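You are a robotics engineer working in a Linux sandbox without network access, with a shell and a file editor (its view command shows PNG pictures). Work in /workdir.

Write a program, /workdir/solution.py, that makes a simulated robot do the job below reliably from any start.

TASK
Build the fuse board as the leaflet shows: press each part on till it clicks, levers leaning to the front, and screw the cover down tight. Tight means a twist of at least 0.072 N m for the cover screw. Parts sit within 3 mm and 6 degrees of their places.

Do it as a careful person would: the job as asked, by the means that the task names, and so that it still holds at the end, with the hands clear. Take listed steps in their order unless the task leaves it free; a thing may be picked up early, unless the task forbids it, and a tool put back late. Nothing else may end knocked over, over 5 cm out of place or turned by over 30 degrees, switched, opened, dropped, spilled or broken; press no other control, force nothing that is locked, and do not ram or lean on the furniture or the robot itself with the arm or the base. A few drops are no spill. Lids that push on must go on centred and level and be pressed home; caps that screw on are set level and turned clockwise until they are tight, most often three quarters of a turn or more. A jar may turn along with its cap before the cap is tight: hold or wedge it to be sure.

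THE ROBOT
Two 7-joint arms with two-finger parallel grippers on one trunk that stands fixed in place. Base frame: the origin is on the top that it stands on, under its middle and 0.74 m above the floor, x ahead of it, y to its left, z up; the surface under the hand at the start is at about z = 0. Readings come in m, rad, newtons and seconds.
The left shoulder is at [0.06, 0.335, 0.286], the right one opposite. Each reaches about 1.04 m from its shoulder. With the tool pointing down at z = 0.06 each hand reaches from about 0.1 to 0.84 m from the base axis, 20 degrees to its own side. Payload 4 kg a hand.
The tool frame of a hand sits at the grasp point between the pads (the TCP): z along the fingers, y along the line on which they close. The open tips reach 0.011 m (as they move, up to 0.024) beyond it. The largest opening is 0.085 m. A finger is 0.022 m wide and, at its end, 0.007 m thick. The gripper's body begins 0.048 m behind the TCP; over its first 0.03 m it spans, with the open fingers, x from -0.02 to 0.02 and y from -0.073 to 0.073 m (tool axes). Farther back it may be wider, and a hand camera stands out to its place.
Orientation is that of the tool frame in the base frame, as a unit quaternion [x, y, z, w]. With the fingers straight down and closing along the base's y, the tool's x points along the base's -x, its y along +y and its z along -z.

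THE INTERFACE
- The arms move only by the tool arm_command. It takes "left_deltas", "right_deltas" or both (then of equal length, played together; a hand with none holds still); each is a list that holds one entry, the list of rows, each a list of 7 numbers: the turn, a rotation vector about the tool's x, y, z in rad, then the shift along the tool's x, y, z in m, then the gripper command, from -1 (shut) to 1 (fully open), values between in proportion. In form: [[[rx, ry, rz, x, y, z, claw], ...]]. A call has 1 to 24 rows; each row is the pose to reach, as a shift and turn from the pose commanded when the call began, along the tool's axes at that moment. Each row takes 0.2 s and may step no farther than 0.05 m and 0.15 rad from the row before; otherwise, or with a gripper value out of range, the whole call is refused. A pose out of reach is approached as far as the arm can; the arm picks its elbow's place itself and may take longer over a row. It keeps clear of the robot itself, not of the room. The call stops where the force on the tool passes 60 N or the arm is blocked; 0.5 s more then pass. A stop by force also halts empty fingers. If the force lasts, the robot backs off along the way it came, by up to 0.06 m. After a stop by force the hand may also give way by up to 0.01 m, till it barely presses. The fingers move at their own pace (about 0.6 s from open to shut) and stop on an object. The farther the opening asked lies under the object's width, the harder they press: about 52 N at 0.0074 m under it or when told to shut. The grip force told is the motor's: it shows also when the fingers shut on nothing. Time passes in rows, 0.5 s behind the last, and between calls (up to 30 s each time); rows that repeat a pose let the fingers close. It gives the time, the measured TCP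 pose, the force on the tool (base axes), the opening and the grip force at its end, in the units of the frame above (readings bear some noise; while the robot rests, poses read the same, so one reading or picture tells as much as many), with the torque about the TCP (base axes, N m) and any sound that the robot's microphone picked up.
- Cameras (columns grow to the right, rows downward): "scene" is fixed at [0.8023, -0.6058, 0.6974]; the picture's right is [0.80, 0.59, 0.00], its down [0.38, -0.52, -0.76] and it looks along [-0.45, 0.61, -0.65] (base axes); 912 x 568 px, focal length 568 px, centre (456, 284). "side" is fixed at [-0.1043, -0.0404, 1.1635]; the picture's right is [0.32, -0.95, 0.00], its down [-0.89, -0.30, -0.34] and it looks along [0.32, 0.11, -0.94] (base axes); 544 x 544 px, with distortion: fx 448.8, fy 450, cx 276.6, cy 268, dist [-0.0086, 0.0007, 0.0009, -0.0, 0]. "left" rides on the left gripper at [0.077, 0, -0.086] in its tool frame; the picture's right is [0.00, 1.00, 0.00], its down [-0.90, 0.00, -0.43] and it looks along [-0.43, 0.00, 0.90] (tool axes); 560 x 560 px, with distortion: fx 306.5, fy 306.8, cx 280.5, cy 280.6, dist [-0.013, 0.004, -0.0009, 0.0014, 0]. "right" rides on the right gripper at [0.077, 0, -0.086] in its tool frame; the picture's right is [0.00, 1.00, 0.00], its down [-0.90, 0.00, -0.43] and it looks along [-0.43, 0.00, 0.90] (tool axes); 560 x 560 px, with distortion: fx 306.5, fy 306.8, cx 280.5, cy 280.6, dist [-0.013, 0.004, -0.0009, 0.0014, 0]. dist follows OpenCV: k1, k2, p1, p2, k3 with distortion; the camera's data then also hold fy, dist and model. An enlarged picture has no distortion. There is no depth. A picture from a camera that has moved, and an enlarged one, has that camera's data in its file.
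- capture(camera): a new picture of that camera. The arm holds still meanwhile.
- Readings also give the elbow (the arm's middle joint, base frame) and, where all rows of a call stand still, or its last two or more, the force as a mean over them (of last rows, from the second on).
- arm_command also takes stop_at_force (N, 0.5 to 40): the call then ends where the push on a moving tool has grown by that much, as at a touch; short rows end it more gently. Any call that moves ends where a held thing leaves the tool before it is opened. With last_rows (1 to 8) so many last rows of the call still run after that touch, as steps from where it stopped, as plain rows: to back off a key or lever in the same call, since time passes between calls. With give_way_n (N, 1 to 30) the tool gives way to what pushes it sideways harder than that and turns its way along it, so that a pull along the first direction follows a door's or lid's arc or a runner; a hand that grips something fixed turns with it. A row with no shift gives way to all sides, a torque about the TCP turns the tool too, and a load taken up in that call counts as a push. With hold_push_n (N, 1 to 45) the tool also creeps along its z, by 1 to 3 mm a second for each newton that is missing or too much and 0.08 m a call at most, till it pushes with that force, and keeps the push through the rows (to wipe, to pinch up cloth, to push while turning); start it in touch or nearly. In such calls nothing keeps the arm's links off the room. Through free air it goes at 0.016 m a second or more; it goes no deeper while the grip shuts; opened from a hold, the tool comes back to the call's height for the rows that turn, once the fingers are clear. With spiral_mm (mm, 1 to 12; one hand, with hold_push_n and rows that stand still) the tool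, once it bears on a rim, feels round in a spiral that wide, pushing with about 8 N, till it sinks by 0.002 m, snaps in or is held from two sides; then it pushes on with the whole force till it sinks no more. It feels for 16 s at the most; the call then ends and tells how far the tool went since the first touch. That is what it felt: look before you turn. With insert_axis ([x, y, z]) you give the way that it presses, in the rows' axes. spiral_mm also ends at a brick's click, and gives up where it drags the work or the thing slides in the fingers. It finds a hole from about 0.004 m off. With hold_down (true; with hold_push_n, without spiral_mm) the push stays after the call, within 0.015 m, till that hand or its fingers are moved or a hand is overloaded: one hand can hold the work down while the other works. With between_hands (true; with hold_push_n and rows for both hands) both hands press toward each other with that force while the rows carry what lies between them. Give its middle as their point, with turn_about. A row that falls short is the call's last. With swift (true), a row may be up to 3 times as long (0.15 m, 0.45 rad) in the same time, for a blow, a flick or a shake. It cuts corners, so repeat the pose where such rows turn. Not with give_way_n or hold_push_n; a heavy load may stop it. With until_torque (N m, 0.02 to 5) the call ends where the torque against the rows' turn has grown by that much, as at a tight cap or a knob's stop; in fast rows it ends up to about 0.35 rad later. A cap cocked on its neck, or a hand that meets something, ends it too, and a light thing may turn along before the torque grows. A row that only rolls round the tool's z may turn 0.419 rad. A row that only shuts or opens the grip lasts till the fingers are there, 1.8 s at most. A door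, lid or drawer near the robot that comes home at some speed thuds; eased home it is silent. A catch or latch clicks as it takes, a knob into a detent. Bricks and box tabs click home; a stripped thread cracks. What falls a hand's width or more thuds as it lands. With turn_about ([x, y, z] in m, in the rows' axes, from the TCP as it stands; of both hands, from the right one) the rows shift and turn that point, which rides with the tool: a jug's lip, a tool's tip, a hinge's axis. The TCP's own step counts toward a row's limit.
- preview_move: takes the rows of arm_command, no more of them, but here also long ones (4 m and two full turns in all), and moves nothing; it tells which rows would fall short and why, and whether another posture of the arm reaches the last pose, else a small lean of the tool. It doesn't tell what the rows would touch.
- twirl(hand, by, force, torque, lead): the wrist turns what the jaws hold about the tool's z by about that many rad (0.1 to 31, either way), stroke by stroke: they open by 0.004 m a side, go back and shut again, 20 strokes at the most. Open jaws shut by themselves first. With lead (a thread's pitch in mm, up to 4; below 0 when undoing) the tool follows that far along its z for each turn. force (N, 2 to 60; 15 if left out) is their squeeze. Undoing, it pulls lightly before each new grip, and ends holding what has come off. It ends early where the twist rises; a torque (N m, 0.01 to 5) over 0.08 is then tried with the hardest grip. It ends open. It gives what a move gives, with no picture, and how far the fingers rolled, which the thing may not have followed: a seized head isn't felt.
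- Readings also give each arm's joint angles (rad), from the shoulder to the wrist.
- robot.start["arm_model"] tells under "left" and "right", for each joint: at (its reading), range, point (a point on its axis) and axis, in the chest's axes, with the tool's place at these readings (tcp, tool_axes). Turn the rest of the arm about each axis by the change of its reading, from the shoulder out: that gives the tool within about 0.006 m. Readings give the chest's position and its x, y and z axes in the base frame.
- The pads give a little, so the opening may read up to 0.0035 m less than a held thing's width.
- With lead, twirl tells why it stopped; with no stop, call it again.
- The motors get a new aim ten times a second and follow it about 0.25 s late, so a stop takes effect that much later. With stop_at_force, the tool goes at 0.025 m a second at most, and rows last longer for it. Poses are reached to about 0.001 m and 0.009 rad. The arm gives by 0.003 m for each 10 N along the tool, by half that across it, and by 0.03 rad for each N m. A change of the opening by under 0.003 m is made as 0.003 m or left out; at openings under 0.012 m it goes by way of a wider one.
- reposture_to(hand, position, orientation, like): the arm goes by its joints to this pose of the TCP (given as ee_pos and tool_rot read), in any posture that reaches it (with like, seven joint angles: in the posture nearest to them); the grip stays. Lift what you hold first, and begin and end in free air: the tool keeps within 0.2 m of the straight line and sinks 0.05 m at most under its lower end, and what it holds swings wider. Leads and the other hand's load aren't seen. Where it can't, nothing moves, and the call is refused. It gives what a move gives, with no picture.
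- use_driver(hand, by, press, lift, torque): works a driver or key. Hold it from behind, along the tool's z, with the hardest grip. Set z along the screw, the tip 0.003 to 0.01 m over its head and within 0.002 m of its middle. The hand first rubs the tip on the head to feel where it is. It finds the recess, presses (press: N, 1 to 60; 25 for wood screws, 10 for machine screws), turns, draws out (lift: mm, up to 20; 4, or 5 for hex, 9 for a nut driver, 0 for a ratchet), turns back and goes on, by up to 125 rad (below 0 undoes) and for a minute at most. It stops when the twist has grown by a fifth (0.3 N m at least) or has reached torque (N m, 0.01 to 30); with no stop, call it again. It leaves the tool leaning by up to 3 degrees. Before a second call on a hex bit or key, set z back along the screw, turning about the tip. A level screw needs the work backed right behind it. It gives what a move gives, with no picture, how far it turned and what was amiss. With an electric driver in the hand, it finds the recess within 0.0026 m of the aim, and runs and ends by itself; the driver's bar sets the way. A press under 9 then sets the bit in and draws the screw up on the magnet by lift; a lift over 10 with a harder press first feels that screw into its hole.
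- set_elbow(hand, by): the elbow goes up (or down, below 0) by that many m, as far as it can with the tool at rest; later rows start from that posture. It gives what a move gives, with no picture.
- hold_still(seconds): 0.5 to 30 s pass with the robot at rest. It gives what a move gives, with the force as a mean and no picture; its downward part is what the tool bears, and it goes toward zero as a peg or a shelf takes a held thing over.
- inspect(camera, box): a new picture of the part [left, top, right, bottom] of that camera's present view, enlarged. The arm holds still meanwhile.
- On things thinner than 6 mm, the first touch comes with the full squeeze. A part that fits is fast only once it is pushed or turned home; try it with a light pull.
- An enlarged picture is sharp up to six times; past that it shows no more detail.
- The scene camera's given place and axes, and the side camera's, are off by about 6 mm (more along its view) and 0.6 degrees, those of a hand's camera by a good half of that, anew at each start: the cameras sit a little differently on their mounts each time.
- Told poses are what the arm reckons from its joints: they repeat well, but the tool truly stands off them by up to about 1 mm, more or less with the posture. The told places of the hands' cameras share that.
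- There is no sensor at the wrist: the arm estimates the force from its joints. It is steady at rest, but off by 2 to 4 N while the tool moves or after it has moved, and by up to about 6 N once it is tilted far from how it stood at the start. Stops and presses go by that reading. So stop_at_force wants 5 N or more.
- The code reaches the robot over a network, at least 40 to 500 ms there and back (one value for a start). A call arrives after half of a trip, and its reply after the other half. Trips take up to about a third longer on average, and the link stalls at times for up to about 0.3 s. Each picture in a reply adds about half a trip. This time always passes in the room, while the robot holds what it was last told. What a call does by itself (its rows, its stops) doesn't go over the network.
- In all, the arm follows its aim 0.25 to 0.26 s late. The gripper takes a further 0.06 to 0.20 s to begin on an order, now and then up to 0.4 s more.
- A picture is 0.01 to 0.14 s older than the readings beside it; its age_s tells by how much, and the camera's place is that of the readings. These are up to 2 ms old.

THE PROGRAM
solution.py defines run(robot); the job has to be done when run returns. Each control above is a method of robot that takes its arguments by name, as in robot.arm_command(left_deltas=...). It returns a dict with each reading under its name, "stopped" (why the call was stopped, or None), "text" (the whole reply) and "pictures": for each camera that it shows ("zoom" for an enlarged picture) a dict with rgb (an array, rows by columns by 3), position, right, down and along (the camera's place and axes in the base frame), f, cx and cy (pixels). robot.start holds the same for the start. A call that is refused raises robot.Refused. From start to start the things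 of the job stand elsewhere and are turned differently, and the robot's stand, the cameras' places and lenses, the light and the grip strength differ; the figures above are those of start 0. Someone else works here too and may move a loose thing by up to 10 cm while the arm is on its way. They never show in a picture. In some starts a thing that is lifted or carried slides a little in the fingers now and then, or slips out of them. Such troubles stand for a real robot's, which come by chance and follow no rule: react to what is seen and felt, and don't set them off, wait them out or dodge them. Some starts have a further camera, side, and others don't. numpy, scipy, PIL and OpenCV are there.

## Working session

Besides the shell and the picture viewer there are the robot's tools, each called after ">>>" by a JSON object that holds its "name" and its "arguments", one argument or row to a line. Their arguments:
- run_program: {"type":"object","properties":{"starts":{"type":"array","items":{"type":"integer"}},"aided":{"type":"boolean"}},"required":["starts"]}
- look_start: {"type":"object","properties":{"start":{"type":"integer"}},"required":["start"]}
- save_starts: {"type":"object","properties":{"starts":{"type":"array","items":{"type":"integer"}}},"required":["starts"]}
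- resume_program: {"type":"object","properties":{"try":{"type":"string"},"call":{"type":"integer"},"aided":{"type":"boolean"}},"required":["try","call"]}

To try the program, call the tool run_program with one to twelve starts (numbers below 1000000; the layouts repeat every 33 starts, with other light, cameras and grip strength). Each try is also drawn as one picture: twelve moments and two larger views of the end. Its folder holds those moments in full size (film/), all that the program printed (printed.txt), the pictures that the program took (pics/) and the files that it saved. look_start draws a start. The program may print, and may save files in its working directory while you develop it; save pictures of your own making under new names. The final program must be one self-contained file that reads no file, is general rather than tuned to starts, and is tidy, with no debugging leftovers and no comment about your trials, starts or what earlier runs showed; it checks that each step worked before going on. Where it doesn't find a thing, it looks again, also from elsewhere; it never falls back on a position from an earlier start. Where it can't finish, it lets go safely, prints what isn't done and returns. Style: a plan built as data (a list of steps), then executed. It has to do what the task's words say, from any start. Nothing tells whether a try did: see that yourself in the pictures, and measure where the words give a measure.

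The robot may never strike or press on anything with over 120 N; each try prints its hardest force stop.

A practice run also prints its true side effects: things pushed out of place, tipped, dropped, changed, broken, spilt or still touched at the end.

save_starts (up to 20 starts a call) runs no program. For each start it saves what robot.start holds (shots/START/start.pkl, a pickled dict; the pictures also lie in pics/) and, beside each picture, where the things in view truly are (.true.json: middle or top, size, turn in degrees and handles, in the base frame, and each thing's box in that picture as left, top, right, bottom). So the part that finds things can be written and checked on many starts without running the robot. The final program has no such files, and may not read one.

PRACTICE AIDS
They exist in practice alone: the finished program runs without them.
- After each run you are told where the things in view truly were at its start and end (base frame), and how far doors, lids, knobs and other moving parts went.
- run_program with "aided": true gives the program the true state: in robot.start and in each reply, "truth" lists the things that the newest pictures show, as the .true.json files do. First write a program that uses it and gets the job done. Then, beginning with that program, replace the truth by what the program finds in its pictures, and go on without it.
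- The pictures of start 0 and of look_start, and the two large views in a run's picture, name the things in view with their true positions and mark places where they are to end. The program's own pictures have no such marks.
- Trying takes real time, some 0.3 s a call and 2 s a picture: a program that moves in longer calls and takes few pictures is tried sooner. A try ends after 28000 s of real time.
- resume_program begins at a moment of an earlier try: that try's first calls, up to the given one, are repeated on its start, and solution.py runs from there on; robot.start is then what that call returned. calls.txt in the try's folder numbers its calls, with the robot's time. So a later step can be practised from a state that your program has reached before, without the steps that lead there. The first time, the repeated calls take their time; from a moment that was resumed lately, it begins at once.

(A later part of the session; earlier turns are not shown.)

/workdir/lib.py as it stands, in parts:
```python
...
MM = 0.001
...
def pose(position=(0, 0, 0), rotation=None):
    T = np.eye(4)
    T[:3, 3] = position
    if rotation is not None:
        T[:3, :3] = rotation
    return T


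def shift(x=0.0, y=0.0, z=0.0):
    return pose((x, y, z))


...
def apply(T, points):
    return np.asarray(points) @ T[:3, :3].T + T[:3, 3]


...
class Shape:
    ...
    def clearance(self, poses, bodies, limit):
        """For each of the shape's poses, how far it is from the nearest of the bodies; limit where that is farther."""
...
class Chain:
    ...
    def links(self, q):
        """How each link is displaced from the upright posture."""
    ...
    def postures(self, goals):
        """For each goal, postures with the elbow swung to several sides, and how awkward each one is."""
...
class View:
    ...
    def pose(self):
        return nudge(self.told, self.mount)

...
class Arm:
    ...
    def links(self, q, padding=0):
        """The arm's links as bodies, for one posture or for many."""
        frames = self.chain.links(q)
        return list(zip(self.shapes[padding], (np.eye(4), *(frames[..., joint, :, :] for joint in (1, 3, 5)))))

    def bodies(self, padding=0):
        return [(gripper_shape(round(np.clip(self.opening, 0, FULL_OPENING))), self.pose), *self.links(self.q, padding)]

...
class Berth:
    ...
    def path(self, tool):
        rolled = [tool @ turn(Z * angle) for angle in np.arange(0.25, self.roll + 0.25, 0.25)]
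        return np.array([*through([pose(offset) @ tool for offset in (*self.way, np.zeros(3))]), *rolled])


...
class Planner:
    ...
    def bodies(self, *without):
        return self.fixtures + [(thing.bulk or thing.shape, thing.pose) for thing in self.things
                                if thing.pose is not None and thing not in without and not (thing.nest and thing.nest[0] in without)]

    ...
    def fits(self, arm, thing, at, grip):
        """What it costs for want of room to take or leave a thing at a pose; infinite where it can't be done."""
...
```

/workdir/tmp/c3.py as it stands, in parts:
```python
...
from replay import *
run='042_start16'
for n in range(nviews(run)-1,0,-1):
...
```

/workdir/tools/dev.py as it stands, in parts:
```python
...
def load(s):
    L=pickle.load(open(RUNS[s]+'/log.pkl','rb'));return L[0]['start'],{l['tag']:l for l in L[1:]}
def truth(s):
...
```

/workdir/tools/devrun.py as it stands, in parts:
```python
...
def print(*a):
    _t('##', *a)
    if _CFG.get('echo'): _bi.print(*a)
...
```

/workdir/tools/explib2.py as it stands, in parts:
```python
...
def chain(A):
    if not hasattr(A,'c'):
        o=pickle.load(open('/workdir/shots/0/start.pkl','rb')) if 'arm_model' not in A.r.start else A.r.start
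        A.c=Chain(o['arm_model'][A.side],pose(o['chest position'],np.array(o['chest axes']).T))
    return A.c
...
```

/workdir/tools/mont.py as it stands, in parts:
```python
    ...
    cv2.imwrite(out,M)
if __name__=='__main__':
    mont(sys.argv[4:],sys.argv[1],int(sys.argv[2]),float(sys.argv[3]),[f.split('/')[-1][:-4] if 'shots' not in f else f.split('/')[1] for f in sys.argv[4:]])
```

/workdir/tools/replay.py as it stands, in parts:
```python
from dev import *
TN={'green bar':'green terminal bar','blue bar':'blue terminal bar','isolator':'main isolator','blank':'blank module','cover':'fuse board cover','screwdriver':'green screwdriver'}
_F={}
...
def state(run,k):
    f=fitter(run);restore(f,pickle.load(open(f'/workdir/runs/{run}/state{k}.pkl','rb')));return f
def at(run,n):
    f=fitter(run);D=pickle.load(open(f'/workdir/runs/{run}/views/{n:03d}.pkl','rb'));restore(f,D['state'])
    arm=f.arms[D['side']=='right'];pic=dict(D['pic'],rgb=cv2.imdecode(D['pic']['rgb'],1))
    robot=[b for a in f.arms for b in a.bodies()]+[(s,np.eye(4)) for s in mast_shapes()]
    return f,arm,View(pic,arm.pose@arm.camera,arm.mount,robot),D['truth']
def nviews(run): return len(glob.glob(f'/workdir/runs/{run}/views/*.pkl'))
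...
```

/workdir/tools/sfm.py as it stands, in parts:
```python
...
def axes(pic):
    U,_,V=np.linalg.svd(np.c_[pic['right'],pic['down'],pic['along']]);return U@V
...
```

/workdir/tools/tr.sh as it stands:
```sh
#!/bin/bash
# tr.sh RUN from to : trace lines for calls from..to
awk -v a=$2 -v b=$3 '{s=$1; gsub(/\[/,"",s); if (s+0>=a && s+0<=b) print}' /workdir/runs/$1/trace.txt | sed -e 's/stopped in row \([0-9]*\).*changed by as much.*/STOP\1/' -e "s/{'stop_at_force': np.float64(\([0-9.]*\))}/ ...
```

```bash
cd /workdir && grep "find\|cal \|##\|route" runs/043_start1/trace.txt | sed -e 's/  */ /g' | cut -c1-420 | head -24; echo; grep "find\|cal \|##\|route" runs/042_start1/trace.txt | sed -e 's/  */ /g' | cut -c1-420 | head -14
```

```text
[0 0s] ## STEP 0 find everything
[21 36s] find 0.9s box:0.62@[310.3 89.5 37. ]
[21 36s] find 0.5s box:0.53@[310.2 92.1 37. ]
[21 36s] find 0.4s box:0.59@[315.1 91.4 37. ]
[21 36s] find 0.4s box:NONE
[21 36s] find 0.4s box:NONE
[21 36s] find 0.4s box:0.37@[316.8 82.9 37. ]
[21 36s] find 0.4s box:NONE
[21 36s] cal [308.9 83.7] [-8.1 4.9 2.8 -5.5 20.4 6.8] [ 3.1 1. 1.2 -1.2 6.4 -3.1]
[24 45s] find 0.5s leaflet:0.36@[626.6 -39.5 132.5]
[24 45s] find 1.9s cover:0.46@[358. 383.9 25. ]
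[24 45s] find 24.8s screwdriver:0.50@[497.4 15.6 11.5] isolator:0.55@[ 447.7 -199. 17.8] earth leakage trip:0.52@[ 213.4 -421.8 17.8] purple breaker:0.52@[ 223.1 -209.5 41. ] blue breaker:0.54@[ 194.3 -113.3 41. ] grey breaker:0.57@[ 119.7 -237.3 41. ] yellow breaker:0.53@[ 276.6 -332.3 41. ] green breaker:0.56@[ 122.7 -170.2 41. ] busbar:NONE surge module:0.59@[ 366.2 -283.9 37.2] blank:0.61@[ 334.9 -152.4 36. ] gre
[45 118s] cal [315.7 85.1] [-3. -0.5 2.9 -3.8 1.6 2.8] [ 2.5 -3.2 -2.4 1.9 8.4 -1.3]
[49 137s] find 0.5s isolator:0.71@[ 454.7 -198.2 17.8]
[49 137s] find 0.3s blue bar:0.56@[141.9 15.2 12.3]
[49 137s] find 0.2s busbar:NONE
[51 140s] find 0.2s busbar:NONE
[58 157s] find 0.3s blank:0.75@[ 342.7 -151.4 36. ]
[58 157s] find 0.3s busbar:0.71@[ 98.2 207.6 9.5]
[65 174s] find 0.2s green bar:NONE
[67 176s] find 0.2s green bar:NONE
[74 192s] find 0.2s green bar:NONE
[80 205s] find 0.2s green bar:NONE
[85 214s] find 0.1s screwdriver:NONE

[0 0s] ## STEP 0 find everything
[21 36s] find 0.6s box:0.61@[310.2 88.1 37. ]
[21 36s] find 0.4s box:0.53@[310.8 90.9 37. ]
[21 36s] find 0.3s box:0.58@[314.6 91.1 37. ]
[21 36s] find 0.3s box:NONE
[21 36s] find 0.4s box:NONE
[21 36s] find 0.3s box:0.37@[316.8 83. 37. ]
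[21 36s] find 0.5s box:NONE
[21 36s] cal [313.9 85. ] [-1.7 1.7 2.8 -2.4 1.2 2.8] [ 4. -2.4 -1. 1. 3.4 -3.8]
[23 43s] find 0.5s leaflet:0.49@[631.7 85.9 132.5]
[23 43s] find 1.2s cover:0.59@[362. 389.5 25. ]
[23 43s] find 17.6s screwdriver:0.57@[503.3 17.2 11.5] isolator:0.75@[ 452.7 -199.1 17.8] earth leakage trip:0.65@[ 217.2 -421.2 17.8] purple breaker:0.58@[ 227.2 -208.4 41. ] blue breaker:0.66@[ 198.3 -111.8 41. ] grey breaker:0.65@[ 123.7 -236.2 41. ] yellow breaker:0.60@[ 280.4 -331.8 41. ] green breaker:0.65@[ 126.7 -168.8 41. ] busbar:0.69@[ 95.6 206.7 9.5] surge module:0.67@[ 370.3 -282.8 37.2] blank:0.68@[ 339
[45 106s] cal [315.9 85. ] [-2.1 -0.6 3.4 -3.4 -1.6 -0.7] [ 2.8 -3. -2.5 3.5 7.5 -3.4]
[45 106s] ## STEP 1 press on the green bar
```

```bash
cd /workdir && W=230 tools/tr.sh 043_start22 634 650; cat src/d_vision_search.py
```

```text
[634 1016s] look right 153
[634 1016s] ## seat 0.74 [-0. -0.5 0.6] [-1.2 -0.2 0.1] anch [0.4 -0.9 0.6] [0.6 0.3 -0. ] true [0.2 -0.5 -0. ]
[634 1016s] ## STEP 13 put on the cover
[635 1021s] l mv 11 [671.4 210.4 288.9] F [0.9 -1.8 -0.5] op 16.4 g 0.1 q [-0. 0.7 -0.6 1. 0.5 1.4 1.3] hardest press of base, trunk or arm so far: 35 N
[636 1024s] l mv 11 [656.5 377.7 455.8] F [-0.2 -1.5 -1.4] op 16.4 g 0.1 q [-0.3 0.4 -0.4 1. 0.3 1.3 0.3] hardest press of base, trunk or arm so far: 35 N
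[637 1026s] l mv 6 [623.1 448.1 535.4] F [0. -2.3 0.7] op 16.4 g 0.1 hardest press of base, trunk or arm so far: 35 N
[638 1028s] r mv 10 [928.2 -86.9 119.3] F [-1.4 -2. -0.3] op 74.0 g 0.1 q [0.5 1.3 0.6 0.6 -0.1 0.7 -0.6] hardest press of base, trunk or arm so far: 35 N
[638 1028s] approach 0.5s ('right', 56, 0.81, 45)
[639 1028s] look right 154
[639 1028s] find 0.2s cover:0.84@[931. -97.8 25. ]
[640 1030s] r mv 1 [926.9 -86.3 120. ] F [-1. -1.5 -0.1] op 74.0 g 0.0 hardest press of base, trunk or arm so far: 35 N
[641 1034s] r mv 16 saf9 [926.6 -88. 59.9] F [-1.4 -2.3 0.2] op 74.0 g 0.0 hardest press of base, trunk or arm so far: 35 N
[642 1035s] r mv 2 [926.8 -88.7 60.4] F [-0.2 -1.6 0.4] op 55.6 g 66.2 hardest press of base, trunk or arm so far: 35 N
[643 1038s] r mv 5 [917.7 -92.6 74. ] F [0.2 -1.7 -4.8] op 55.6 g 66.4 hardest press of base, trunk or arm so far: 35 N stops so far: 1 stopped in row 5 (right hand): the arm was blocked; the commanded pose is now the measured one
[643 1038s] ## the right arm was stopped: stopped in row 5 (right hand): the arm was blocked; the commanded pose is now the measured one
[644 1038s] l mv 2 [623.5 447.8 535. ] F [0. -2.3 0.7] op 16.4 g 0.2 hardest press of base, trunk or arm so far: 35 N stops so far: 1
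[645 1040s] r mv 2 [917.3 -92.8 72.4] F [-0.3 -1.5 -5.1] op 55.6 g 66.4 hardest press of base, trunk or arm so far: 35 N stops so far: 1
[646 1043s] r mv 21 [918.7 -90.5 83. ] F [-1.1 -3. -3.9] op 55.6 g 66.1 q [0.5 1.3 0.5 0.6 -0.1 0.7 -0.6] hardest press of base, trunk or arm so far: 35 N stops so far: 2 stopped in row 6 (right hand): the arm was blocked; the com
[646 1043s] ## the right arm was stopped: stopped in row 6 (right hand): the arm was blocked; the commanded pose is now the measured one
[647 1044s] l mv 2 [623.5 447.8 535. ] F [0.1 -2.2 0.8] op 16.4 g 0.1 hardest press of base, trunk or arm so far: 35 N stops so far: 2
[648 1046s] r mv 2 [917.8 -92.3 78.9] F [-0.9 -1.8 -5.1] op 55.6 g 66.4 hardest press of base, trunk or arm so far: 35 N stops so far: 2
[649 1050s] r mv 21 [920.8 -89.1 92.2] F [-1.4 -0.8 -5. ] op 55.6 g 66.4 q [0.5 1.3 0.5 0.6 -0.1 0.7 -0.6] hardest press of base, trunk or arm so far: 35 N stops so far: 3 stopped in row 6 (right hand): the arm was blocked; the co
[649 1050s] ## the right arm was stopped: stopped in row 6 (right hand): the arm was blocked; the commanded pose is now the measured one
[650 1051s] l mv 2 [623.4 447.8 535. ] F [0. -2.2 0.7] op 16.4 g 0.1 hardest press of base, trunk or arm so far: 35 N stops so far: 3


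# ---------------------------------------------------------------- finding things on the bench

WOOD = np.array([0.17, -0.28])
HUES = {"blue": (-0.3, 0.52), "green": (-0.5, -0.46), "purple": (0.33, 0.55), "red": (0.75, -0.02), "orange": (0.56, -0.56),
        "yellow": (0.17, -0.95), "brass": (0.18, -0.7), "copper": (0.42, -0.48)}
SHADES = {"white": (0, 0, 0.2, 2), "paper": (0.03, -0.04, -0.3, 2), "grey": (0, 0, -0.15, 0.4), "steel": (0.03, -0.05, -0.1, 2),
          "dark": (0.02, -0.02, -2, -0.15), "black": (0.02, -0.02, -3, -0.05), "cream": (0.12, -0.28, 0.25, 2), "timber": (0.19, -0.32, 0, 0.5)}
BENCH = np.array([[-0.2, -0.75], [1.2, 0.9]])


def tints(view):
    """For each pixel its hue against a neutral grey, and its brightness against the wood around it."""
    hue, light = view.shade[..., [0, 2]] - view.shade[..., 1:2], view.shade.mean(2)
    wood = np.array([0.2, -0.33])
    for width in (0.09, 0.06, 0.04):
        share = np.exp(-0.5 * ((hue[::4, ::4] - wood) ** 2).sum(2) / width ** 2) * (light[::4, ::4] > 4)
        wood = (np.tensordot(share, hue[::4, ::4], 2) + 50 * wood) / (share.sum() + 50)
    around = [cv2.GaussianBlur(share * weight, (0, 0), 7) + 0.02 * (share * weight).mean() + 1e-6 * guess
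              for weight, guess in ((light[::4, ::4], light.mean()), (1, 1))]
    return np.dstack([hue - wood + WOOD, light - cv2.resize(around[0] / around[1], light.shape[::-1])]).astype(np.float32)


def likeness(tint, colour):
    """How much tints look like a colour, from 0 to 1."""
    if colour in HUES:
        hue = np.float32(HUES[colour])
        strength = np.clip(tint[..., :2] @ (hue / (hue @ hue)), 0.75, 2.5)
        miss = (tint[..., :2] - strength[..., None] * hue) / (0.14 * strength[..., None])
        return np.exp(-0.5 * (miss[..., 0] ** 2 + miss[..., 1] ** 2))
    red, blue, darkest, brightest = SHADES[colour]
    miss = ((tint[..., 0] - red) ** 2 + (tint[..., 1] - blue) ** 2) / 0.11 ** 2
    return np.exp(-0.5 * (miss + ((tint[..., 2] - np.clip(tint[..., 2], darkest, brightest)) / 0.13) ** 2))


class Template:
    """How a shape looks from above in one of its resting poses: spots of colour and bits of edge."""

    def __init__(self, shape, rest):
        self.shape, self.rest = shape, rest
        self.cell = (2.5 if shape.radius < 0.08 else 4 if shape.radius < 0.2 else 8) * MM
        corners = apply(rest, shape.vertices)
        self.reach = np.linalg.norm(corners[:, :2], axis=1).max()
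        ticks = np.arange(-self.reach, self.reach, self.cell / 2)
        eye, targets = apply(inv(rest), Z), apply(inv(rest), grid(ticks, ticks, [0]))
        depth, face = shape.cast(eye, targets)
        self.spots = {}
        for colour in sorted(set(shape.colours[face]) & {*HUES, *SHADES}):
            mask = ((shape.colours[face] == colour) & (shape.planes[face, :3] @ rest[2, :3] > 0.4)).reshape(len(ticks), -1)
            inward = cv2.distanceTransform(mask.astype(np.uint8), cv2.DIST_L2, 3).ravel()
            core = np.flatnonzero(inward >= max(min(2, inward.max()), 0.5))
            if len(core):
                core = np.random.default_rng(0).permutation(core)[:16]
                self.spots[colour] = eye + depth[core, None] * (targets[core] - eye)
        points, along, weight = shape.outline(eye, 2 * self.cell)
        along = along @ rest[:3, :3].T
        weight = np.cumsum(weight * np.linalg.norm(along[:, :2], axis=1))
        picks = np.searchsorted(weight, np.linspace(0, weight[-1], 50)[1:-1])
        self.rim, self.slant = points[picks], np.arctan2(along[picks, 1], along[picks, 0])

    def tone(self, T, view, bodies):
        """For each colour, the likeness of the picture at its spots that show."""
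        found = {}
        for colour, spots in self.spots.items():
            seen = view.shows(spots := apply(T, spots), [(self.shape, T), *bodies])
            if seen.any():
                found[colour] = likeness(view.read(view.tints, view.project(spots[seen])[None])[0], colour)
        return found


class Plan:
    """A view redrawn from straight above, for any height over the bench."""

    def __init__(self, view, cell, middle, span, bodies):
        self.view, self.cell, self.layers, self.maps = view, cell, {}, {}
        self.corner, self.size = middle[:2] - span, np.full(2, 4 * math.ceil(span / cell / 2))
        blur = 0.3 * cell / view.grain(middle)
        self.tints, self.shade = (cv2.GaussianBlur(image, (0, 0), blur) for image in (view.tints, view.shade))
        self.vacant = self.spread(lambda points: np.all([shape.beyond(apply(inv(T), points)) > 0 for shape, T in bodies]
                                                        + [np.ones(len(points))], axis=0), 5 * MM) > 0.5

    def spread(self, function, height):
        """A smooth function of points, over the whole plan."""
        ticks = (np.arange(self.size[0] // 4) * 4 + 1.5) * self.cell
        values = function(grid(self.corner[0] + ticks, self.corner[1] + ticks, [height]))
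        return cv2.resize(values.reshape(len(ticks), len(ticks), -1).astype(np.float32), None, fx=4, fy=4)

    def layer(self, level):
        if level not in self.layers:
            uv, seen = (self.spread(function, level * self.cell) for function in (self.view.project, self.view.shows))
            shade = self.view.read(self.shade, uv)
            dx, dy = (cv2.Sobel(shade, -1, *order, scale=1 / 8) for order in ((0, 1), (1, 0)))
            xx, yy, xy = (cv2.transform(a * b, np.ones((1, 3))) for a, b in ((dx, dx), (dy, dy), (dx, dy)))
            total = xx + yy + 4 * EDGE_SLOPE ** 2
            self.layers[level] = self.view.read(self.tints, uv), (yy - xx) / total, -2 * xy / total, seen > 0.9
        return self.layers[level]

    def evidence(self, level, feature, border):
        """A map, from 0 to 255, for a colour or for edges of one slant, given in eighths of a half turn."""
        if (key := (level, feature, border)) not in self.maps:
            tint, straight, skew, seen = self.layer(level)
            value = likeness(tint, feature) if isinstance(feature, str) else \
                straight * math.cos(feature * math.pi / 4) + skew * math.sin(feature * math.pi / 4)
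            self.maps[key] = np.pad((255 * np.where(seen, value, 0.25)).astype(np.int16), border, constant_values=64)
        return self.maps[key]

    def search(self, template, count):
        """The likeliest poses of a template."""
        border = 16 * math.ceil(template.reach / self.cell / 16 + 0.1)
        yaws = np.linspace(0, 2 * math.pi, 4 * math.ceil(template.reach / self.cell * 0.8), endpoint=False)

        def total(points, features, T):
            cells = np.round(apply(T, points) / self.cell).astype(int)
            added = np.zeros(self.size, np.int16)
            for (i, j, level), feature in zip(cells, features):
                added += self.evidence(level, feature, border)[border + i:, border + j:][:self.size[0], :self.size[1]]
            return added * np.float32(1 / 255 / len(cells))

        scores = []
        for yaw in yaws:
            T = turn(Z * yaw) @ template.rest
            colour = sum(total(spots, itertools.repeat(colour), T) for colour, spots in template.spots.items())
            scores.append(colour / len(template.spots) + 1.5 * total(template.rim, np.round((template.slant + yaw) * 8 / math.pi).astype(int) % 8, T))
        scores, poses, clear = np.array(scores) * self.vacant, [], max(3, int(0.3 * template.reach / self.cell))
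        for _ in range(count):
            k, i, j = np.unravel_index(scores.argmax(), scores.shape)
            if scores[k, i, j] < 0.75:
                break
            poses.append(shift(*self.corner + self.cell * np.array([i, j])) @ turn(Z * yaws[k]) @ template.rest)
            scores[np.abs(wrap(yaws - yaws[k])) < 0.6, max(i - clear, 0):i + clear + 1, max(j - clear, 0):j + clear + 1] = 0
        return poses


@dataclass
class Sighting:
    grade: float
    pose: np.ndarray
    template: Template
    shown: float


def examine(template, guess, views, bodies, reach=4 * MM):
    """Fits a thing that rests on the bench to the views that show it, and grades how well they bear it out."""
    middle = apply(guess, template.shape.middle)
    shown = [view.shows(apply(guess, template.rim[::3]), bodies).mean() for view in views]
    ranks = np.argsort([-share ** 2 / view.grain(middle) for share, view in zip(shown, views)])[:3]
    views = [views[i] for i in ranks if shown[i] > max(0.2, 0.6 * max(shown))]
    spread = np.array([reach, reach, 0, 0, 0, reach / template.shape.radius])
    result = fit(template.shape, guess, views, pose(middle), spread, (reach, reach / 2), bodies)
    tones = [template.tone(result.pose, view, bodies) for view in views]
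    means = [np.concatenate(values).mean() for colour in template.spots if (values := [t[colour] for t in tones if colour in t])]
    tone = math.exp(np.mean(np.log(np.add(means, 0.03)))) if means else 0.0
    return Sighting(result.support * math.sqrt(tone), result.pose, template, max(shown))
```

```bash
cd /workdir && for d in runs/04[23]_*; do n=$(grep -c "hardest press" $d/trace.txt); [ $n -gt 0 ] && echo $d $n && grep -m1 -B4 -A3 "hardest press" $d/trace.txt | sed -e 's/  */ /g' | cut -c1-260 && grep -o "hardest press of base, trunk or arm so far: [0-9]* N" $d/trace.txt | uniq -c; done; grep -l "hardest press" runs/*/trace.txt
```

```text
runs/043_start22 302
[271 469s] look right 66
[271 469s] find 0.5s earth leakage trip:0.90@[ 423.5 -172.8 17.8]
[272 470s] r mv 1 [ 445.8 -194.7 86.8] F [-1.5 -0.9 -0.8] op 60.4 g 0.1
[273 474s] r mv 16 {'stop_at_force': 9} [ 446.7 -195.2 29.5] F [-2. -0.3 0.3] op 60.4 g 0.1 the right upper arm leant on something, up to 28 N
[274 476s] r mv 2 [ 445.6 -194.3 30.1] F [-1.2 0.6 3.9] op 44.8 g 66.1 the right upper arm leant on something, up to 36 N hardest press of base, trunk or arm so far: 35 N
[275 478s] r mv 5 [ 444.4 -195.2 85.9] F [-0.5 -0.6 -1.5] op 44.8 g 66.4 the right upper arm leant on something, up to 30 N hardest press of base, trunk or arm so far: 35 N
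[276 478s] r mv 1 [ 446.1 -194.4 90.7] F [-1.5 -1.1 -1.1] op 44.8 g 66.0 hardest press of base, trunk or arm so far: 35 N
[277 478s] look right 67
    302 hardest press of base, trunk or arm so far: 35 N
runs/043_start22/trace.txt
```

View /workdir/runs/043_start22/film.png

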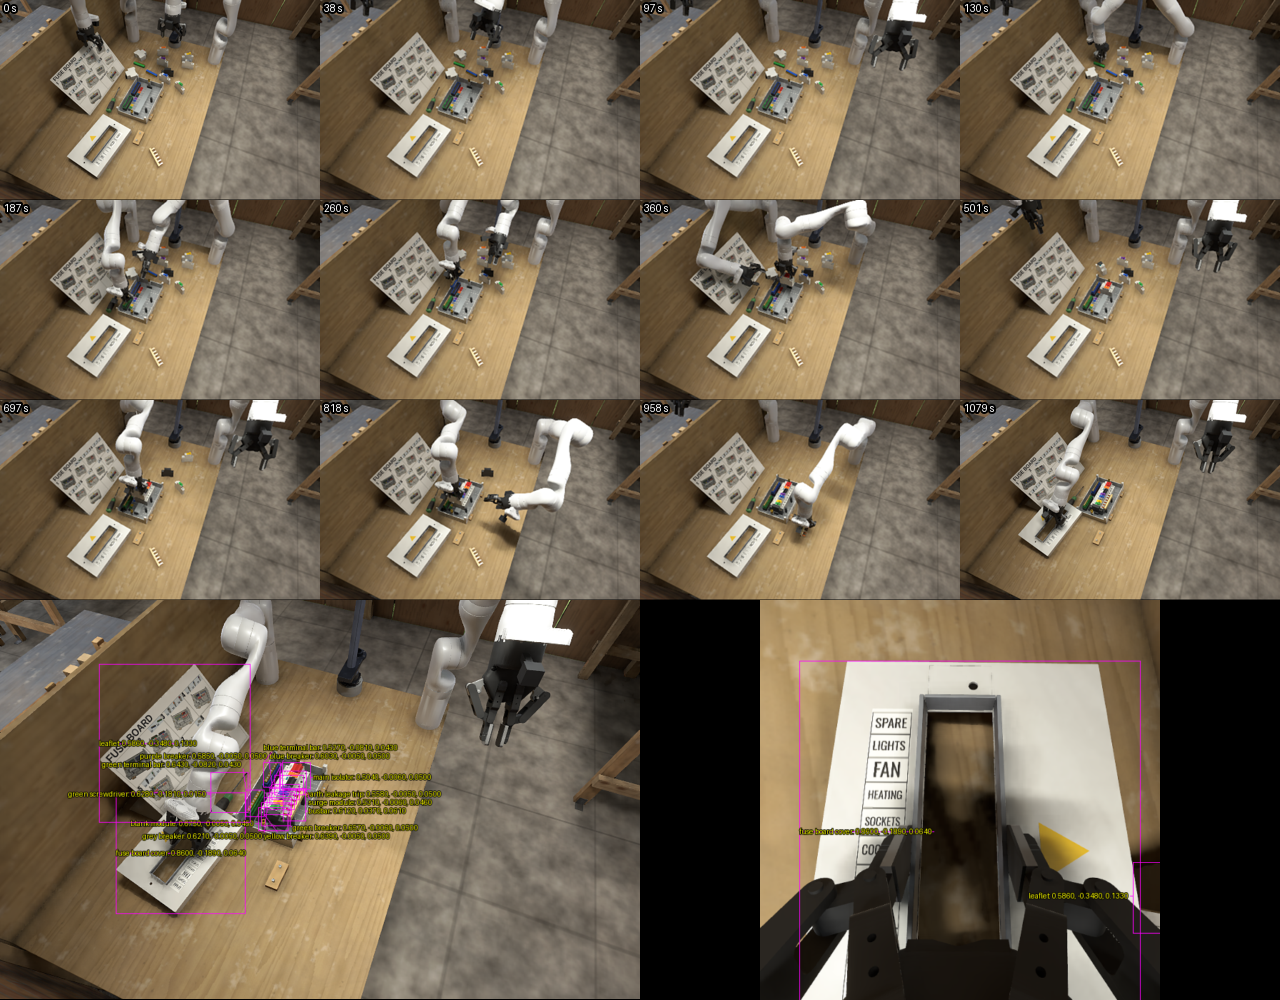

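```bash
cd /workdir && sed -n '/^\[26[5-9] /,/^\[280 /p' runs/043_start22/trace.txt | sed -e 's/  */ /g' | cut -c1-200 | head -12; grep "^\[6[4-6][0-9] " runs/043_start22/trace.txt | grep " r " | sed -e 's/  */ /g' -e 's/hardest press of base, trunk or arm so far: 35 N//' | cut -c1-260 | tail -22; sed -n '/STEP 13/,/in hand/p' runs/043_start16/trace.txt | sed -e 's/  */ /g' | cut -c1-200; sed -n '/STEP 12/,/in hand/p' runs/043_start16/trace.txt | sed -e 's/  */ /g' | cut -c1-200
```

```text
[265 455s] look left 64
[266 455s] look right 65
[266 455s] ## seat 0.68 [0.1 0.2 0.1] [0.2 0.6 0.1] anch [-0.5 -0.2 0. ] [-0.1 0.5 0.1] true [ 0.2 0.3 -0.2]
[266 455s] ## STEP 5 press on the earth leakage trip
[267 461s] l mv 11 [599.6 326.3 429.2] F [-0.4 -1.6 -0.1] op 52.0 g 0.0 q [ 0.1 0.2 0. 1.3 0.1 1.2 -0.2]
[268 462s] l mv 5 [621.6 448.6 536. ] F [ 1.3 -1.4 0.6] op 52.0 g 0.1
[269 466s] r mv 15 [ 474.3 -184.2 221. ] F [-0.3 -1. 0.4] op 60.4 g 0.1 q [-0.3 0.7 -0.6 1.3 -0.1 1.5 1.8]
[270 469s] r mv 9 [ 444.7 -195.1 86.4] F [-1.2 -1.2 0. ] op 60.4 g 0.0 q [-0.3 0.8 -0.6 1.7 0. 1. 2.2]
[270 469s] approach 0.7s ('right', 45, 1.44, 30)
[271 469s] look right 66
[271 469s] find 0.5s earth leakage trip:0.90@[ 423.5 -172.8 17.8]
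[272 470s] r mv 1 [ 445.8 -194.7 86.8] F [-1.5 -0.9 -0.8] op 60.4 g 0.1
[640 1030s] r mv 1 [926.9 -86.3 120. ] F [-1. -1.5 -0.1] op 74.0 g 0.0 
[641 1034s] r mv 16 {'stop_at_force': 9} [926.6 -88. 59.9] F [-1.4 -2.3 0.2] op 74.0 g 0.0 
[642 1035s] r mv 2 [926.8 -88.7 60.4] F [-0.2 -1.6 0.4] op 55.6 g 66.2 
[643 1038s] r mv 5 [917.7 -92.6 74. ] F [ 0.2 -1.7 -4.8] op 55.6 g 66.4  stops so far: 1 stopped in row 5 (right hand): the arm was blocked; the commanded pose is now the measured one
[645 1040s] r mv 2 [917.3 -92.8 72.4] F [-0.3 -1.5 -5.1] op 55.6 g 66.4  stops so far: 1
[646 1043s] r mv 21 [918.7 -90.5 83. ] F [-1.1 -3. -3.9] op 55.6 g 66.1 q [ 0.5 1.3 0.5 0.6 -0.1 0.7 -0.6]  stops so far: 2 stopped in row 6 (right hand): the arm was blocked; the commanded pose is now the measured one
[648 1046s] r mv 2 [917.8 -92.3 78.9] F [-0.9 -1.8 -5.1] op 55.6 g 66.4  stops so far: 2
[649 1050s] r mv 21 [920.8 -89.1 92.2] F [-1.4 -0.8 -5. ] op 55.6 g 66.4 q [ 0.5 1.3 0.5 0.6 -0.1 0.7 -0.6]  stops so far: 3 stopped in row 6 (right hand): the arm was blocked; the commanded pose is now the measured one
[651 1052s] r mv 2 [920.5 -91.2 88.3] F [-0.9 -1.7 -4.4] op 55.6 g 65.8  stops so far: 3
[652 1056s] r mv 21 [924.1 -87.6 109. ] F [-1.1 -2.2 -2.8] op 55.6 g 66.8 q [ 0.5 1.3 0.5 0.6 -0. 0.7 -0.6]  stops so far: 4 stopped in row 6 (right hand): the arm was blocked; the commanded pose is now the measured one
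[654 1058s] r mv 2 [918.2 -93.2 77.3] F [-2.5 -1.6 -4.2] op 55.6 g 66.3  stops so far: 4
[655 1061s] r mv 14 [901.7 -99.8 94.4] F [-2. -2. -4.] op 55.6 g 66.3 q [ 0.5 1.3 0.5 0.4 -0. 0.9 -0.6]  stops so far: 5 stopped in row 5 (right hand): the arm was blocked; the commanded pose is now the measured one
[657 1063s] r mv 2 [ 900.2 -101.7 79.6] F [-0.6 -1.2 -5.3] op 55.6 g 66.6  stops so far: 5
[658 1066s] r mv 19 [ 898.7 -101.4 76.4] F [-0.7 -1.7 -4.3] op 55.6 g 66.1 q [ 0.5 1.4 0.4 0.4 -0. 0.9 -0.6]  stops so far: 6 stopped in row 5 (right hand): the arm was blocked; the commanded pose is now the measured one
[659 1068s] r mv 19 [ 900.8 -100. 88.8] F [-2.4 -0.9 -1.1] op 55.6 g 66.8 q [ 0.5 1.3 0.4 0.4 0. 0.9 -0.6]  stops so far: 7 stopped in row 5 (right hand): the arm was blocked; the commanded pose is now the measured one
[660 1071s] r mv 21 [ 900.7 -101.6 83.8] F [ 0.3 -0.2 -1. ] op 55.6 g 66.4 q [ 0.5 1.3 0.4 0.4 0. 0.9 -0.6]  stops so far: 8 stopped in row 5 (right hand): the arm was blocked; the commanded pose is now the measured one
[661 1074s] r mv 19 [ 900.9 -102.9 86. ] F [-2. -0.4 -4. ] op 56.0 g 66.8 q [ 0.5 1.3 0.4 0.4 0. 0.9 -0.6]  stops so far: 9 stopped in row 6 (right hand): the arm was blocked; the commanded pose is now the measured one
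[662 1077s] r mv 21 [ 901.3 -103.6 86.3] F [-0.7 -1.3 -5.7] op 56.0 g 67.0 q [ 0.5 1.3 0.4 0.4 0.1 0.9 -0.6]  stops so far: 10 stopped in row 6 (right hand): the arm was blocked; the commanded pose is now the measured one
[663 1079s] r mv 12 [ 862.2 -172.8 95. ] F [11.2 -2.6 -7.1] op 55.6 g 66.3 q [ 0.4 1.2 0.4 0.7 0.1 0.9 -0.5]  stops so far: 11 stopped in row 6 (right hand): the arm was blocked; the commanded pose is now the measured one
[658 977s] ## STEP 13 put on the cover
[659 981s] r mv 11 [ 618.7 -419.6 508.9] F [-0.9 -0.6 1.3] op 85.3 g 0.1 q [ 0.1 0.2 0.4 1.1 -0.2 1.3 0.1]
[660 983s] r mv 2 [ 622.9 -446.8 535.1] F [0.2 0. 1.2] op 85.3 g 0.0
[661 986s] l mv 12 [323.3 -42.1 120.3] F [ 1.3 -0.5 -0.7] op 74.0 g 0.1 q [ 0.7 0.6 -0.5 1.7 0.3 0.9 0.4]
[662 987s] l mv 2 [300. -49.7 119.5] F [ 1.1 -0.4 0.4] op 74.0 g 0.0
[662 987s] approach 0.1s ('left', 56, 0.0, 0)
[663 987s] look left 156
[663 987s] find 0.2s cover:0.85@[289.9 -50.1 25. ]
[664 988s] l mv 1 [299.3 -50.6 118.4] F [ 0.4 -1. 0.8] op 74.0 g 0.1
[665 992s] l mv 15 {'stop_at_force': 9} [300.2 -50. 58.8] F [-0.7 -1.1 0.6] op 74.0 g 0.0
[666 993s] l mv 2 [300.1 -49.6 59. ] F [-0.1 -1.2 -0.2] op 55.6 g 50.9
[667 994s] l mv 5 [300.2 -50. 119.7] F [ 1.2 -0.6 -4.8] op 55.6 g 50.9
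[668 994s] look left 157
[668 994s] in hand 0.4s cover support 0.79 [-0.7 0.1 -0.2] [-0.3 -0.2 -0. ]
[563 831s] ## STEP 12 press on the busbar
[563 831s] approach 0.0s None
[564 836s] l mv 11 [627.2 421.1 503.8] F [-2.3 0. 1.9] op 84.8 g 0.1 q [-0.2 0.3 -0. 1.1 -0.1 1.3 0.1]
[565 838s] l mv 2 [622.2 448.4 536.4] F [-2.2 -1.1 1.9] op 84.8 g 0.1
[566 840s] r mv 11 [783.6 -47. 124.4] F [0.2 0.2 1.9] op 74.8 g 0.1 q [0.5 1. 0.1 1. 0.3 0.8 1.1]
[567 843s] r mv 11 [875.5 -93.9 119.3] F [ 1.9 -1. 1.4] op 74.8 g 0.1 q [ 0.5 1.1 0.4 0.9 -0.1 0.5 -0. ]
[568 845s] r mv 4 [ 897.6 -107.2 119.9] F [ 0.8 -0.7 1.2] op 74.8 g 0.0
[568 845s] approach 0.2s ('right', 56, 0.81, 45)
[569 845s] look right 137
[569 845s] find 0.2s cover:0.87@[ 901.3 -115.9 25. ]
[570 846s] r mv 1 [ 895.6 -106.1 121.3] F [ 1.7 -1. 1.6] op 74.8 g 0.1
[571 850s] r mv 16 {'stop_at_force': 9} [ 895.4 -105.6 58.8] F [ 1.1 -1.5 1.9] op 74.8 g 0.0
[572 852s] r mv 2 [ 895.5 -106. 58.7] F [-0.3 -2.4 1.7] op 55.6 g 50.6
[573 853s] r mv 5 [ 895.7 -105.6 118.4] F [ 1. -0.9 -3.5] op 55.6 g 51.2
[574 853s] look right 138
[574 853s] in hand 0.4s cover support 0.89 [-0.7 0.1 -0. ] [ 0.1 -0.1 0. ]
```

```bash
cd /workdir && cat > tmp/c7.py <<'E'
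import sys; sys.path.insert(0,'/workdir/tools')
from replay import *
run='043_start22'
for n in (66,67,154):
    f,a,v,T=at(run,n)
    print(n,a.side,a.q,a.pose[:3,3],a.pose[:3,2])
    L=a.chain.links(a.q); print(' joints',[ (apply(L[i],a.chain.points[i])*1000).round().tolist() for i in (1,3,5)])
    B=f.planner.bodies()
    for nm,(s,P) in zip(['foot','upper','fore','wrist'],a.links(a.q)):
        print('  ',nm,[round(s.clearance(P[None],[b],0.2)[0]*1000) for b in f.planner.fixtures], 'leaflet',round(s.clearance(P[None],[(f.things['leaflet'].bulk,f.things['leaflet'].pose)],0.2)[0]*1000))
for s,P in f.planner.fixtures[2:]:
    V=apply(P,s.vertices); print(V.min(0),V.max(0))
print(f.things['leaflet'].pose[:3,3], apply(f.things['leaflet'].pose,f.things['leaflet'].shape.vertices).round(3))
E
python tmp/c7.py; grep -n "def leaflet_shape" -A16 src/c_shapes.py
```

```text
66 right [-0.3   0.85 -0.58  1.66  0.    1.04  2.16] [ 0.44 -0.2   0.09] [-0.35  0.35 -0.87]
 joints [[58.0, -335.0, 286.0], [357.0, -430.0, 566.0], [553.0, -305.0, 355.0]]
   foot [200, 200, 74, 200] leaflet 200
   upper [200, 200, 16, 200] leaflet 123
   fore [200, 200, 36, 200] leaflet 70
   wrist [200, 200, 90, 200] leaflet 57
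67 right [-0.3   0.84 -0.58  1.66 -0.    1.04  2.16] [ 0.45 -0.19  0.09] [-0.35  0.36 -0.87]
 joints [[58.0, -335.0, 286.0], [355.0, -429.0, 569.0], [553.0, -305.0, 359.0]]
   foot [200, 200, 74, 200] leaflet 200
   upper [200, 200, 18, 200] leaflet 124
   fore [200, 200, 38, 200] leaflet 73
   wrist [200, 200, 90, 200] leaflet 60
154 right [ 0.52  1.29  0.56  0.55 -0.12  0.69 -0.62] [ 0.93 -0.09  0.12] [ 0.7  -0.1  -0.71]
 joints [[63.0, -335.0, 286.0], [414.0, -134.0, 401.0], [713.0, -56.0, 339.0]]
   foot [200, 200, 74, 200] leaflet 200
   upper [200, 184, 98, 200] leaflet 121
   fore [200, 200, 200, 200] leaflet 200
   wrist [200, 200, 200, 200] leaflet 193
[-0.91 -0.66  0.  ] [ 2.09 -0.45  0.41]
[ 1.24 -1.51  0.  ] [1.55 1.49 1.5 ]
[ 0.59 -0.25  0.  ] [[ 0.8  -0.26  0.  ]
 [ 0.8  -0.26  0.  ]
 [ 0.8  -0.41  0.27]
 [ 0.8  -0.41  0.27]
 [ 0.38 -0.24  0.  ]
 [ 0.38 -0.25  0.  ]
 [ 0.38 -0.4   0.27]
 [ 0.38 -0.4   0.27]]
101:def leaflet_shape():
102-    """The leaning card with its lower edge on the x axis."""
103-    return Shape([prism("paper", both(210), [(0, 0), (1, 0), (153, 265), (154, 265)])])
104-
105-
106-def leaflet_bulk():
107-    """The card together with the stand behind it."""
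108-    return Shape([prism("", both(212), [(-2, 0), (195, 0), (151, 267), (195, 267)])])
```

```bash
cd /workdir && cat > tmp/c8.py <<'E'
import sys; sys.path.insert(0,'/workdir/tools')
from replay import *
import collections
G=collections.defaultdict(list)
for s in range(40):
    t=truth(s); k=tuple(t[n]['centre'][0] for n in ('blank module','grey breaker') if n in t); G[k].append(s)
print(list(G.values()))
def torque(arm,q,load=0):
    c=arm.chain; L=c.links(q); P=[apply(L[i],c.points[i]) for i in (1,3,5)]+[c.tool(q)[:3,3]]
    ax=L[1][:3,:3]@c.axes[1]
    pts=[(2.33,P[0]+0.47*(P[1]-P[0])),(1.6,P[1]+0.55*(P[2]-P[1])),(2.2,P[2]+0.48*(P[3]-P[2])),(load,P[3])]
    return abs(sum(m*9.81*np.cross(p-P[0],-Z)@ax for m,p in pts))
if __name__=='__main__':
  for run in ('043_start22','043_start16','042_start16'):
    for n in range(nviews(run)):
        f,a,v,T=at(run,n); ld=0.42*(a.load is not None and a.load.name=='cover')
        if (t:=torque(a,a.q,ld))>28: print(run,n,a.side,a.load and a.load.name,a.pose[:3,3],a.q,'%.1f'%t,'%.1f'%torque(a,a.q,.42))
  f,a,v,T=at('043_start22',154); cv=f.things['cover']
  for q in ([0.5,1.3,0.4,0.4,0,0.9,-0.6],[0.4,1.2,0.4,0.7,0.1,0.9,-0.5]): print(torque(a,np.array(q),.42))
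  for g in cv.grips:
    for x in (0,20,40):
      tool=cv.pose@shift(x*MM)@g.pose; ps,cs=(v[0] for v in a.chain.postures(tool[None])); k=cs.argmin()
      if np.isfinite(cs[k]): print(x,tool[:3,2],tool[:3,0],ps[k],'%.1f'%cs[k],'%.1f'%torque(a,ps[k],.42),f.planner.fits(a,cv,cv.pose,replace(g,pose=shift(x*MM)@g.pose)))
E
python tmp/c8.py
```

```text
[[0, 33], [1, 34], [2, 35], [3, 36], [4, 37], [5, 38], [6, 39], [7], [8], [9], [10], [11], [12], [13], [14], [15], [16], [17], [18], [19], [20], [21], [22], [23], [24], [25], [26], [27], [28], [29], [30], [31], [32]]
043_start22 139 right None [0.88 0.19 0.09] [ 0.41  1.48 -0.18  0.4  -0.83  0.41  1.18] 31.7 35.6
043_start22 140 right busbar [0.88 0.19 0.09] [ 0.41  1.48 -0.18  0.39 -0.81  0.42  1.15] 31.7 35.7
043_start22 154 right None [ 0.93 -0.09  0.12] [ 0.52  1.29  0.56  0.55 -0.12  0.69 -0.62] 30.2 33.8
043_start16 137 right None [ 0.9  -0.11  0.12] [ 0.52  1.13  0.47  0.93 -0.23  0.41 -0.3 ] 28.4 31.8
043_start16 138 right cover [ 0.9  -0.11  0.12] [ 0.53  1.12  0.48  0.95 -0.28  0.39 -0.26] 31.7 31.7
043_start16 141 left None [0.96 0.02 0.09] [ 0.61  1.41  0.61  0.63  0.29  0.24 -1.02] 30.7 34.4
043_start16 142 left busbar [0.96 0.02 0.09] [ 0.63  1.42  0.65  0.63  0.27  0.26 -1.06] 30.6 34.4
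043_start16 167 left None [0.8  0.07 0.11] [ 0.33  1.18 -0.05  0.53  0.08  1.18 -0.1 ] 28.9 32.1
043_start16 168 left None [0.8  0.07 0.11] [ 0.33  1.18 -0.05  0.53  0.08  1.18 -0.1 ] 28.9 32.1
043_start16 169 left None [0.84 0.08 0.11] [ 0.31  1.07 -0.04  0.86  0.1   0.68 -0.12] 28.2 31.6
043_start16 170 left None [0.84 0.08 0.11] [ 0.31  1.07 -0.04  0.86  0.1   0.68 -0.12] 28.2 31.6
043_start16 171 left left screw [0.84 0.08 0.11] [ 0.31  1.07 -0.04  0.87  0.1   0.68 -0.12] 28.2 31.5
043_start16 175 left None [0.79 0.08 0.11] [ 0.33  1.16 -0.05  0.57  0.08  1.15 -0.1 ] 28.7 31.9
043_start16 176 left None [0.79 0.08 0.11] [ 0.33  1.16 -0.05  0.57  0.08  1.15 -0.1 ] 28.7 31.9
043_start16 177 left right screw [0.79 0.08 0.11] [ 0.33  1.17 -0.05  0.54  0.07  1.17 -0.1 ] 28.8 32.0
043_start16 276 left screwdriver [ 0.63 -0.18  0.09] [ 1.12  1.3   1.04  0.61 -0.62  1.23 -0.52] 28.1 31.0
042_start16 127 right None [ 0.9  -0.11  0.12] [ 0.52  1.13  0.47  0.94 -0.25  0.4  -0.29] 28.3 31.8
042_start16 128 right cover [ 0.9  -0.11  0.12] [ 0.54  1.13  0.5   0.94 -0.29  0.4  -0.26] 31.7 31.7
042_start16 131 left None [0.96 0.02 0.09] [ 0.56  1.39  0.4   0.63  0.74  0.28 -1.31] 30.8 34.6
042_start16 132 left busbar [0.96 0.02 0.09] [ 0.56  1.39  0.39  0.61  0.72  0.3  -1.26] 30.9 34.7
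042_start16 161 left None [0.8  0.08 0.11] [ 0.29  1.18 -0.2   0.54  0.23  1.17 -0.15] 28.8 32.0
042_start16 162 left None [0.8  0.08 0.11] [ 0.29  1.18 -0.2   0.54  0.23  1.17 -0.15] 28.8 32.0
042_start16 163 left None [0.84 0.08 0.11] [ 0.21  1.1  -0.32  0.85  0.45  0.72 -0.29] 28.2 31.5
042_start16 164 left None [0.84 0.08 0.11] [ 0.21  1.1  -0.32  0.85  0.45  0.72 -0.29] 28.2 31.5
042_start16 165 left left screw [0.84 0.08 0.11] [ 0.22  1.09 -0.3   0.87  0.44  0.7  -0.3 ] 28.1 31.4
042_start16 169 left None [0.79 0.08 0.11] [ 0.27  1.18 -0.31  0.56  0.34  1.16 -0.18] 28.7 31.9
042_start16 170 left None [0.79 0.08 0.11] [ 0.27  1.18 -0.31  0.56  0.34  1.16 -0.18] 28.7 31.9
042_start16 171 left right screw [0.79 0.07 0.11] [ 0.27  1.19 -0.3   0.54  0.32  1.18 -0.17] 28.8 32.0
34.03470612157681
31.873955075330777
0 [ 0.7  -0.1  -0.71] [ 0.7  -0.1   0.71] [ 0.48  1.36  0.36  0.56  0.19  0.6  -0.79] 0.4 34.1 0.0
20 [ 0.7  -0.1  -0.71] [ 0.7  -0.1   0.71] [ 0.52  1.3   0.36  0.71  0.23  0.52 -0.85] 0.2 33.3 0.0
40 [ 0.7  -0.1  -0.71] [ 0.7  -0.1   0.71] [ 0.56  1.25  0.37  0.83  0.28  0.46 -0.92] 0.1 32.5 0.0
0 [ 0.7  -0.1  -0.71] [-0.7   0.1  -0.71] [0.48 1.36 0.36 0.56 0.19 0.6  2.35] 0.4 34.1 0.0
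20 [ 0.7  -0.1  -0.71] [-0.7   0.1  -0.71] [0.52 1.3  0.36 0.71 0.23 0.52 2.29] 0.2 33.3 0.0
40 [ 0.7  -0.1  -0.71] [-0.7   0.1  -0.71] [0.56 1.25 0.37 0.83 0.28 0.46 2.23] 0.1 32.5 0.001979518313931266
0 [ 0.86 -0.13 -0.5 ] [ 0.49 -0.07  0.87] [ 0.67  1.4   0.71  0.87  0.5   0.21 -1.42] 0.3 32.3 0.0
20 [ 0.86 -0.13 -0.5 ] [ 0.49 -0.07  0.87] [ 0.72  1.37  0.71  0.97  0.69  0.17 -1.62] 0.3 31.4 0.0
40 [ 0.86 -0.13 -0.5 ] [ 0.49 -0.07  0.87] [ 0.32  1.27 -0.36  1.06 -1.17 -0.73  1.1 ] 0.3 32.0 0.0
0 [ 0.86 -0.13 -0.5 ] [-0.49  0.07 -0.87] [0.67 1.4  0.71 0.87 0.5  0.21 1.72] 0.3 32.3 inf
20 [ 0.86 -0.13 -0.5 ] [-0.49  0.07 -0.87] [0.72 1.37 0.71 0.97 0.7  0.17 1.52] 0.3 31.4 inf
40 [ 0.86 -0.13 -0.5 ] [-0.49  0.07 -0.87] [ 0.32  1.27 -0.36  1.06 -1.17 -0.73 -2.04] 0.3 32.0 inf
```

```bash
cd /workdir && cat > tmp/c9.py <<'E'
import sys; sys.path.insert(0,'/workdir/tools')
from replay import *
ims=[]
for run in ('043_start22','043_start16','043_start4','043_start13'):
    f=state(run,1); st=pickle.load(open(f'/workdir/runs/{run}/start.pkl','rb'))
    p=st['pictures']['scene']; im=p['rgb'][:,:,::-1].copy(); R=np.array([p['right'],p['down'],p['along']])
    def uv(P): c=R@(P-np.array(p['position'])); return (int(c[0]/c[2]*p['f']+p['cx']),int(c[1]/c[2]*p['f']+p['cy'])) if c[2]>.05 else None
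    for y,col in ((400,(255,0,255)),(450,(255,255,0))):
        for z in (0,300,410):
            for x in range(-700,700,25):
                if (u:=uv(apply(f.box.pose,np.array([x,y,z])*MM))): cv2.circle(im,u,1,col,-1)
    ims.append(im)
cv2.imwrite('tmp/o.png',np.vstack([np.hstack(ims[:2]),np.hstack(ims[2:])]))
E
python tmp/c9.py
```

```text
(no output)
```

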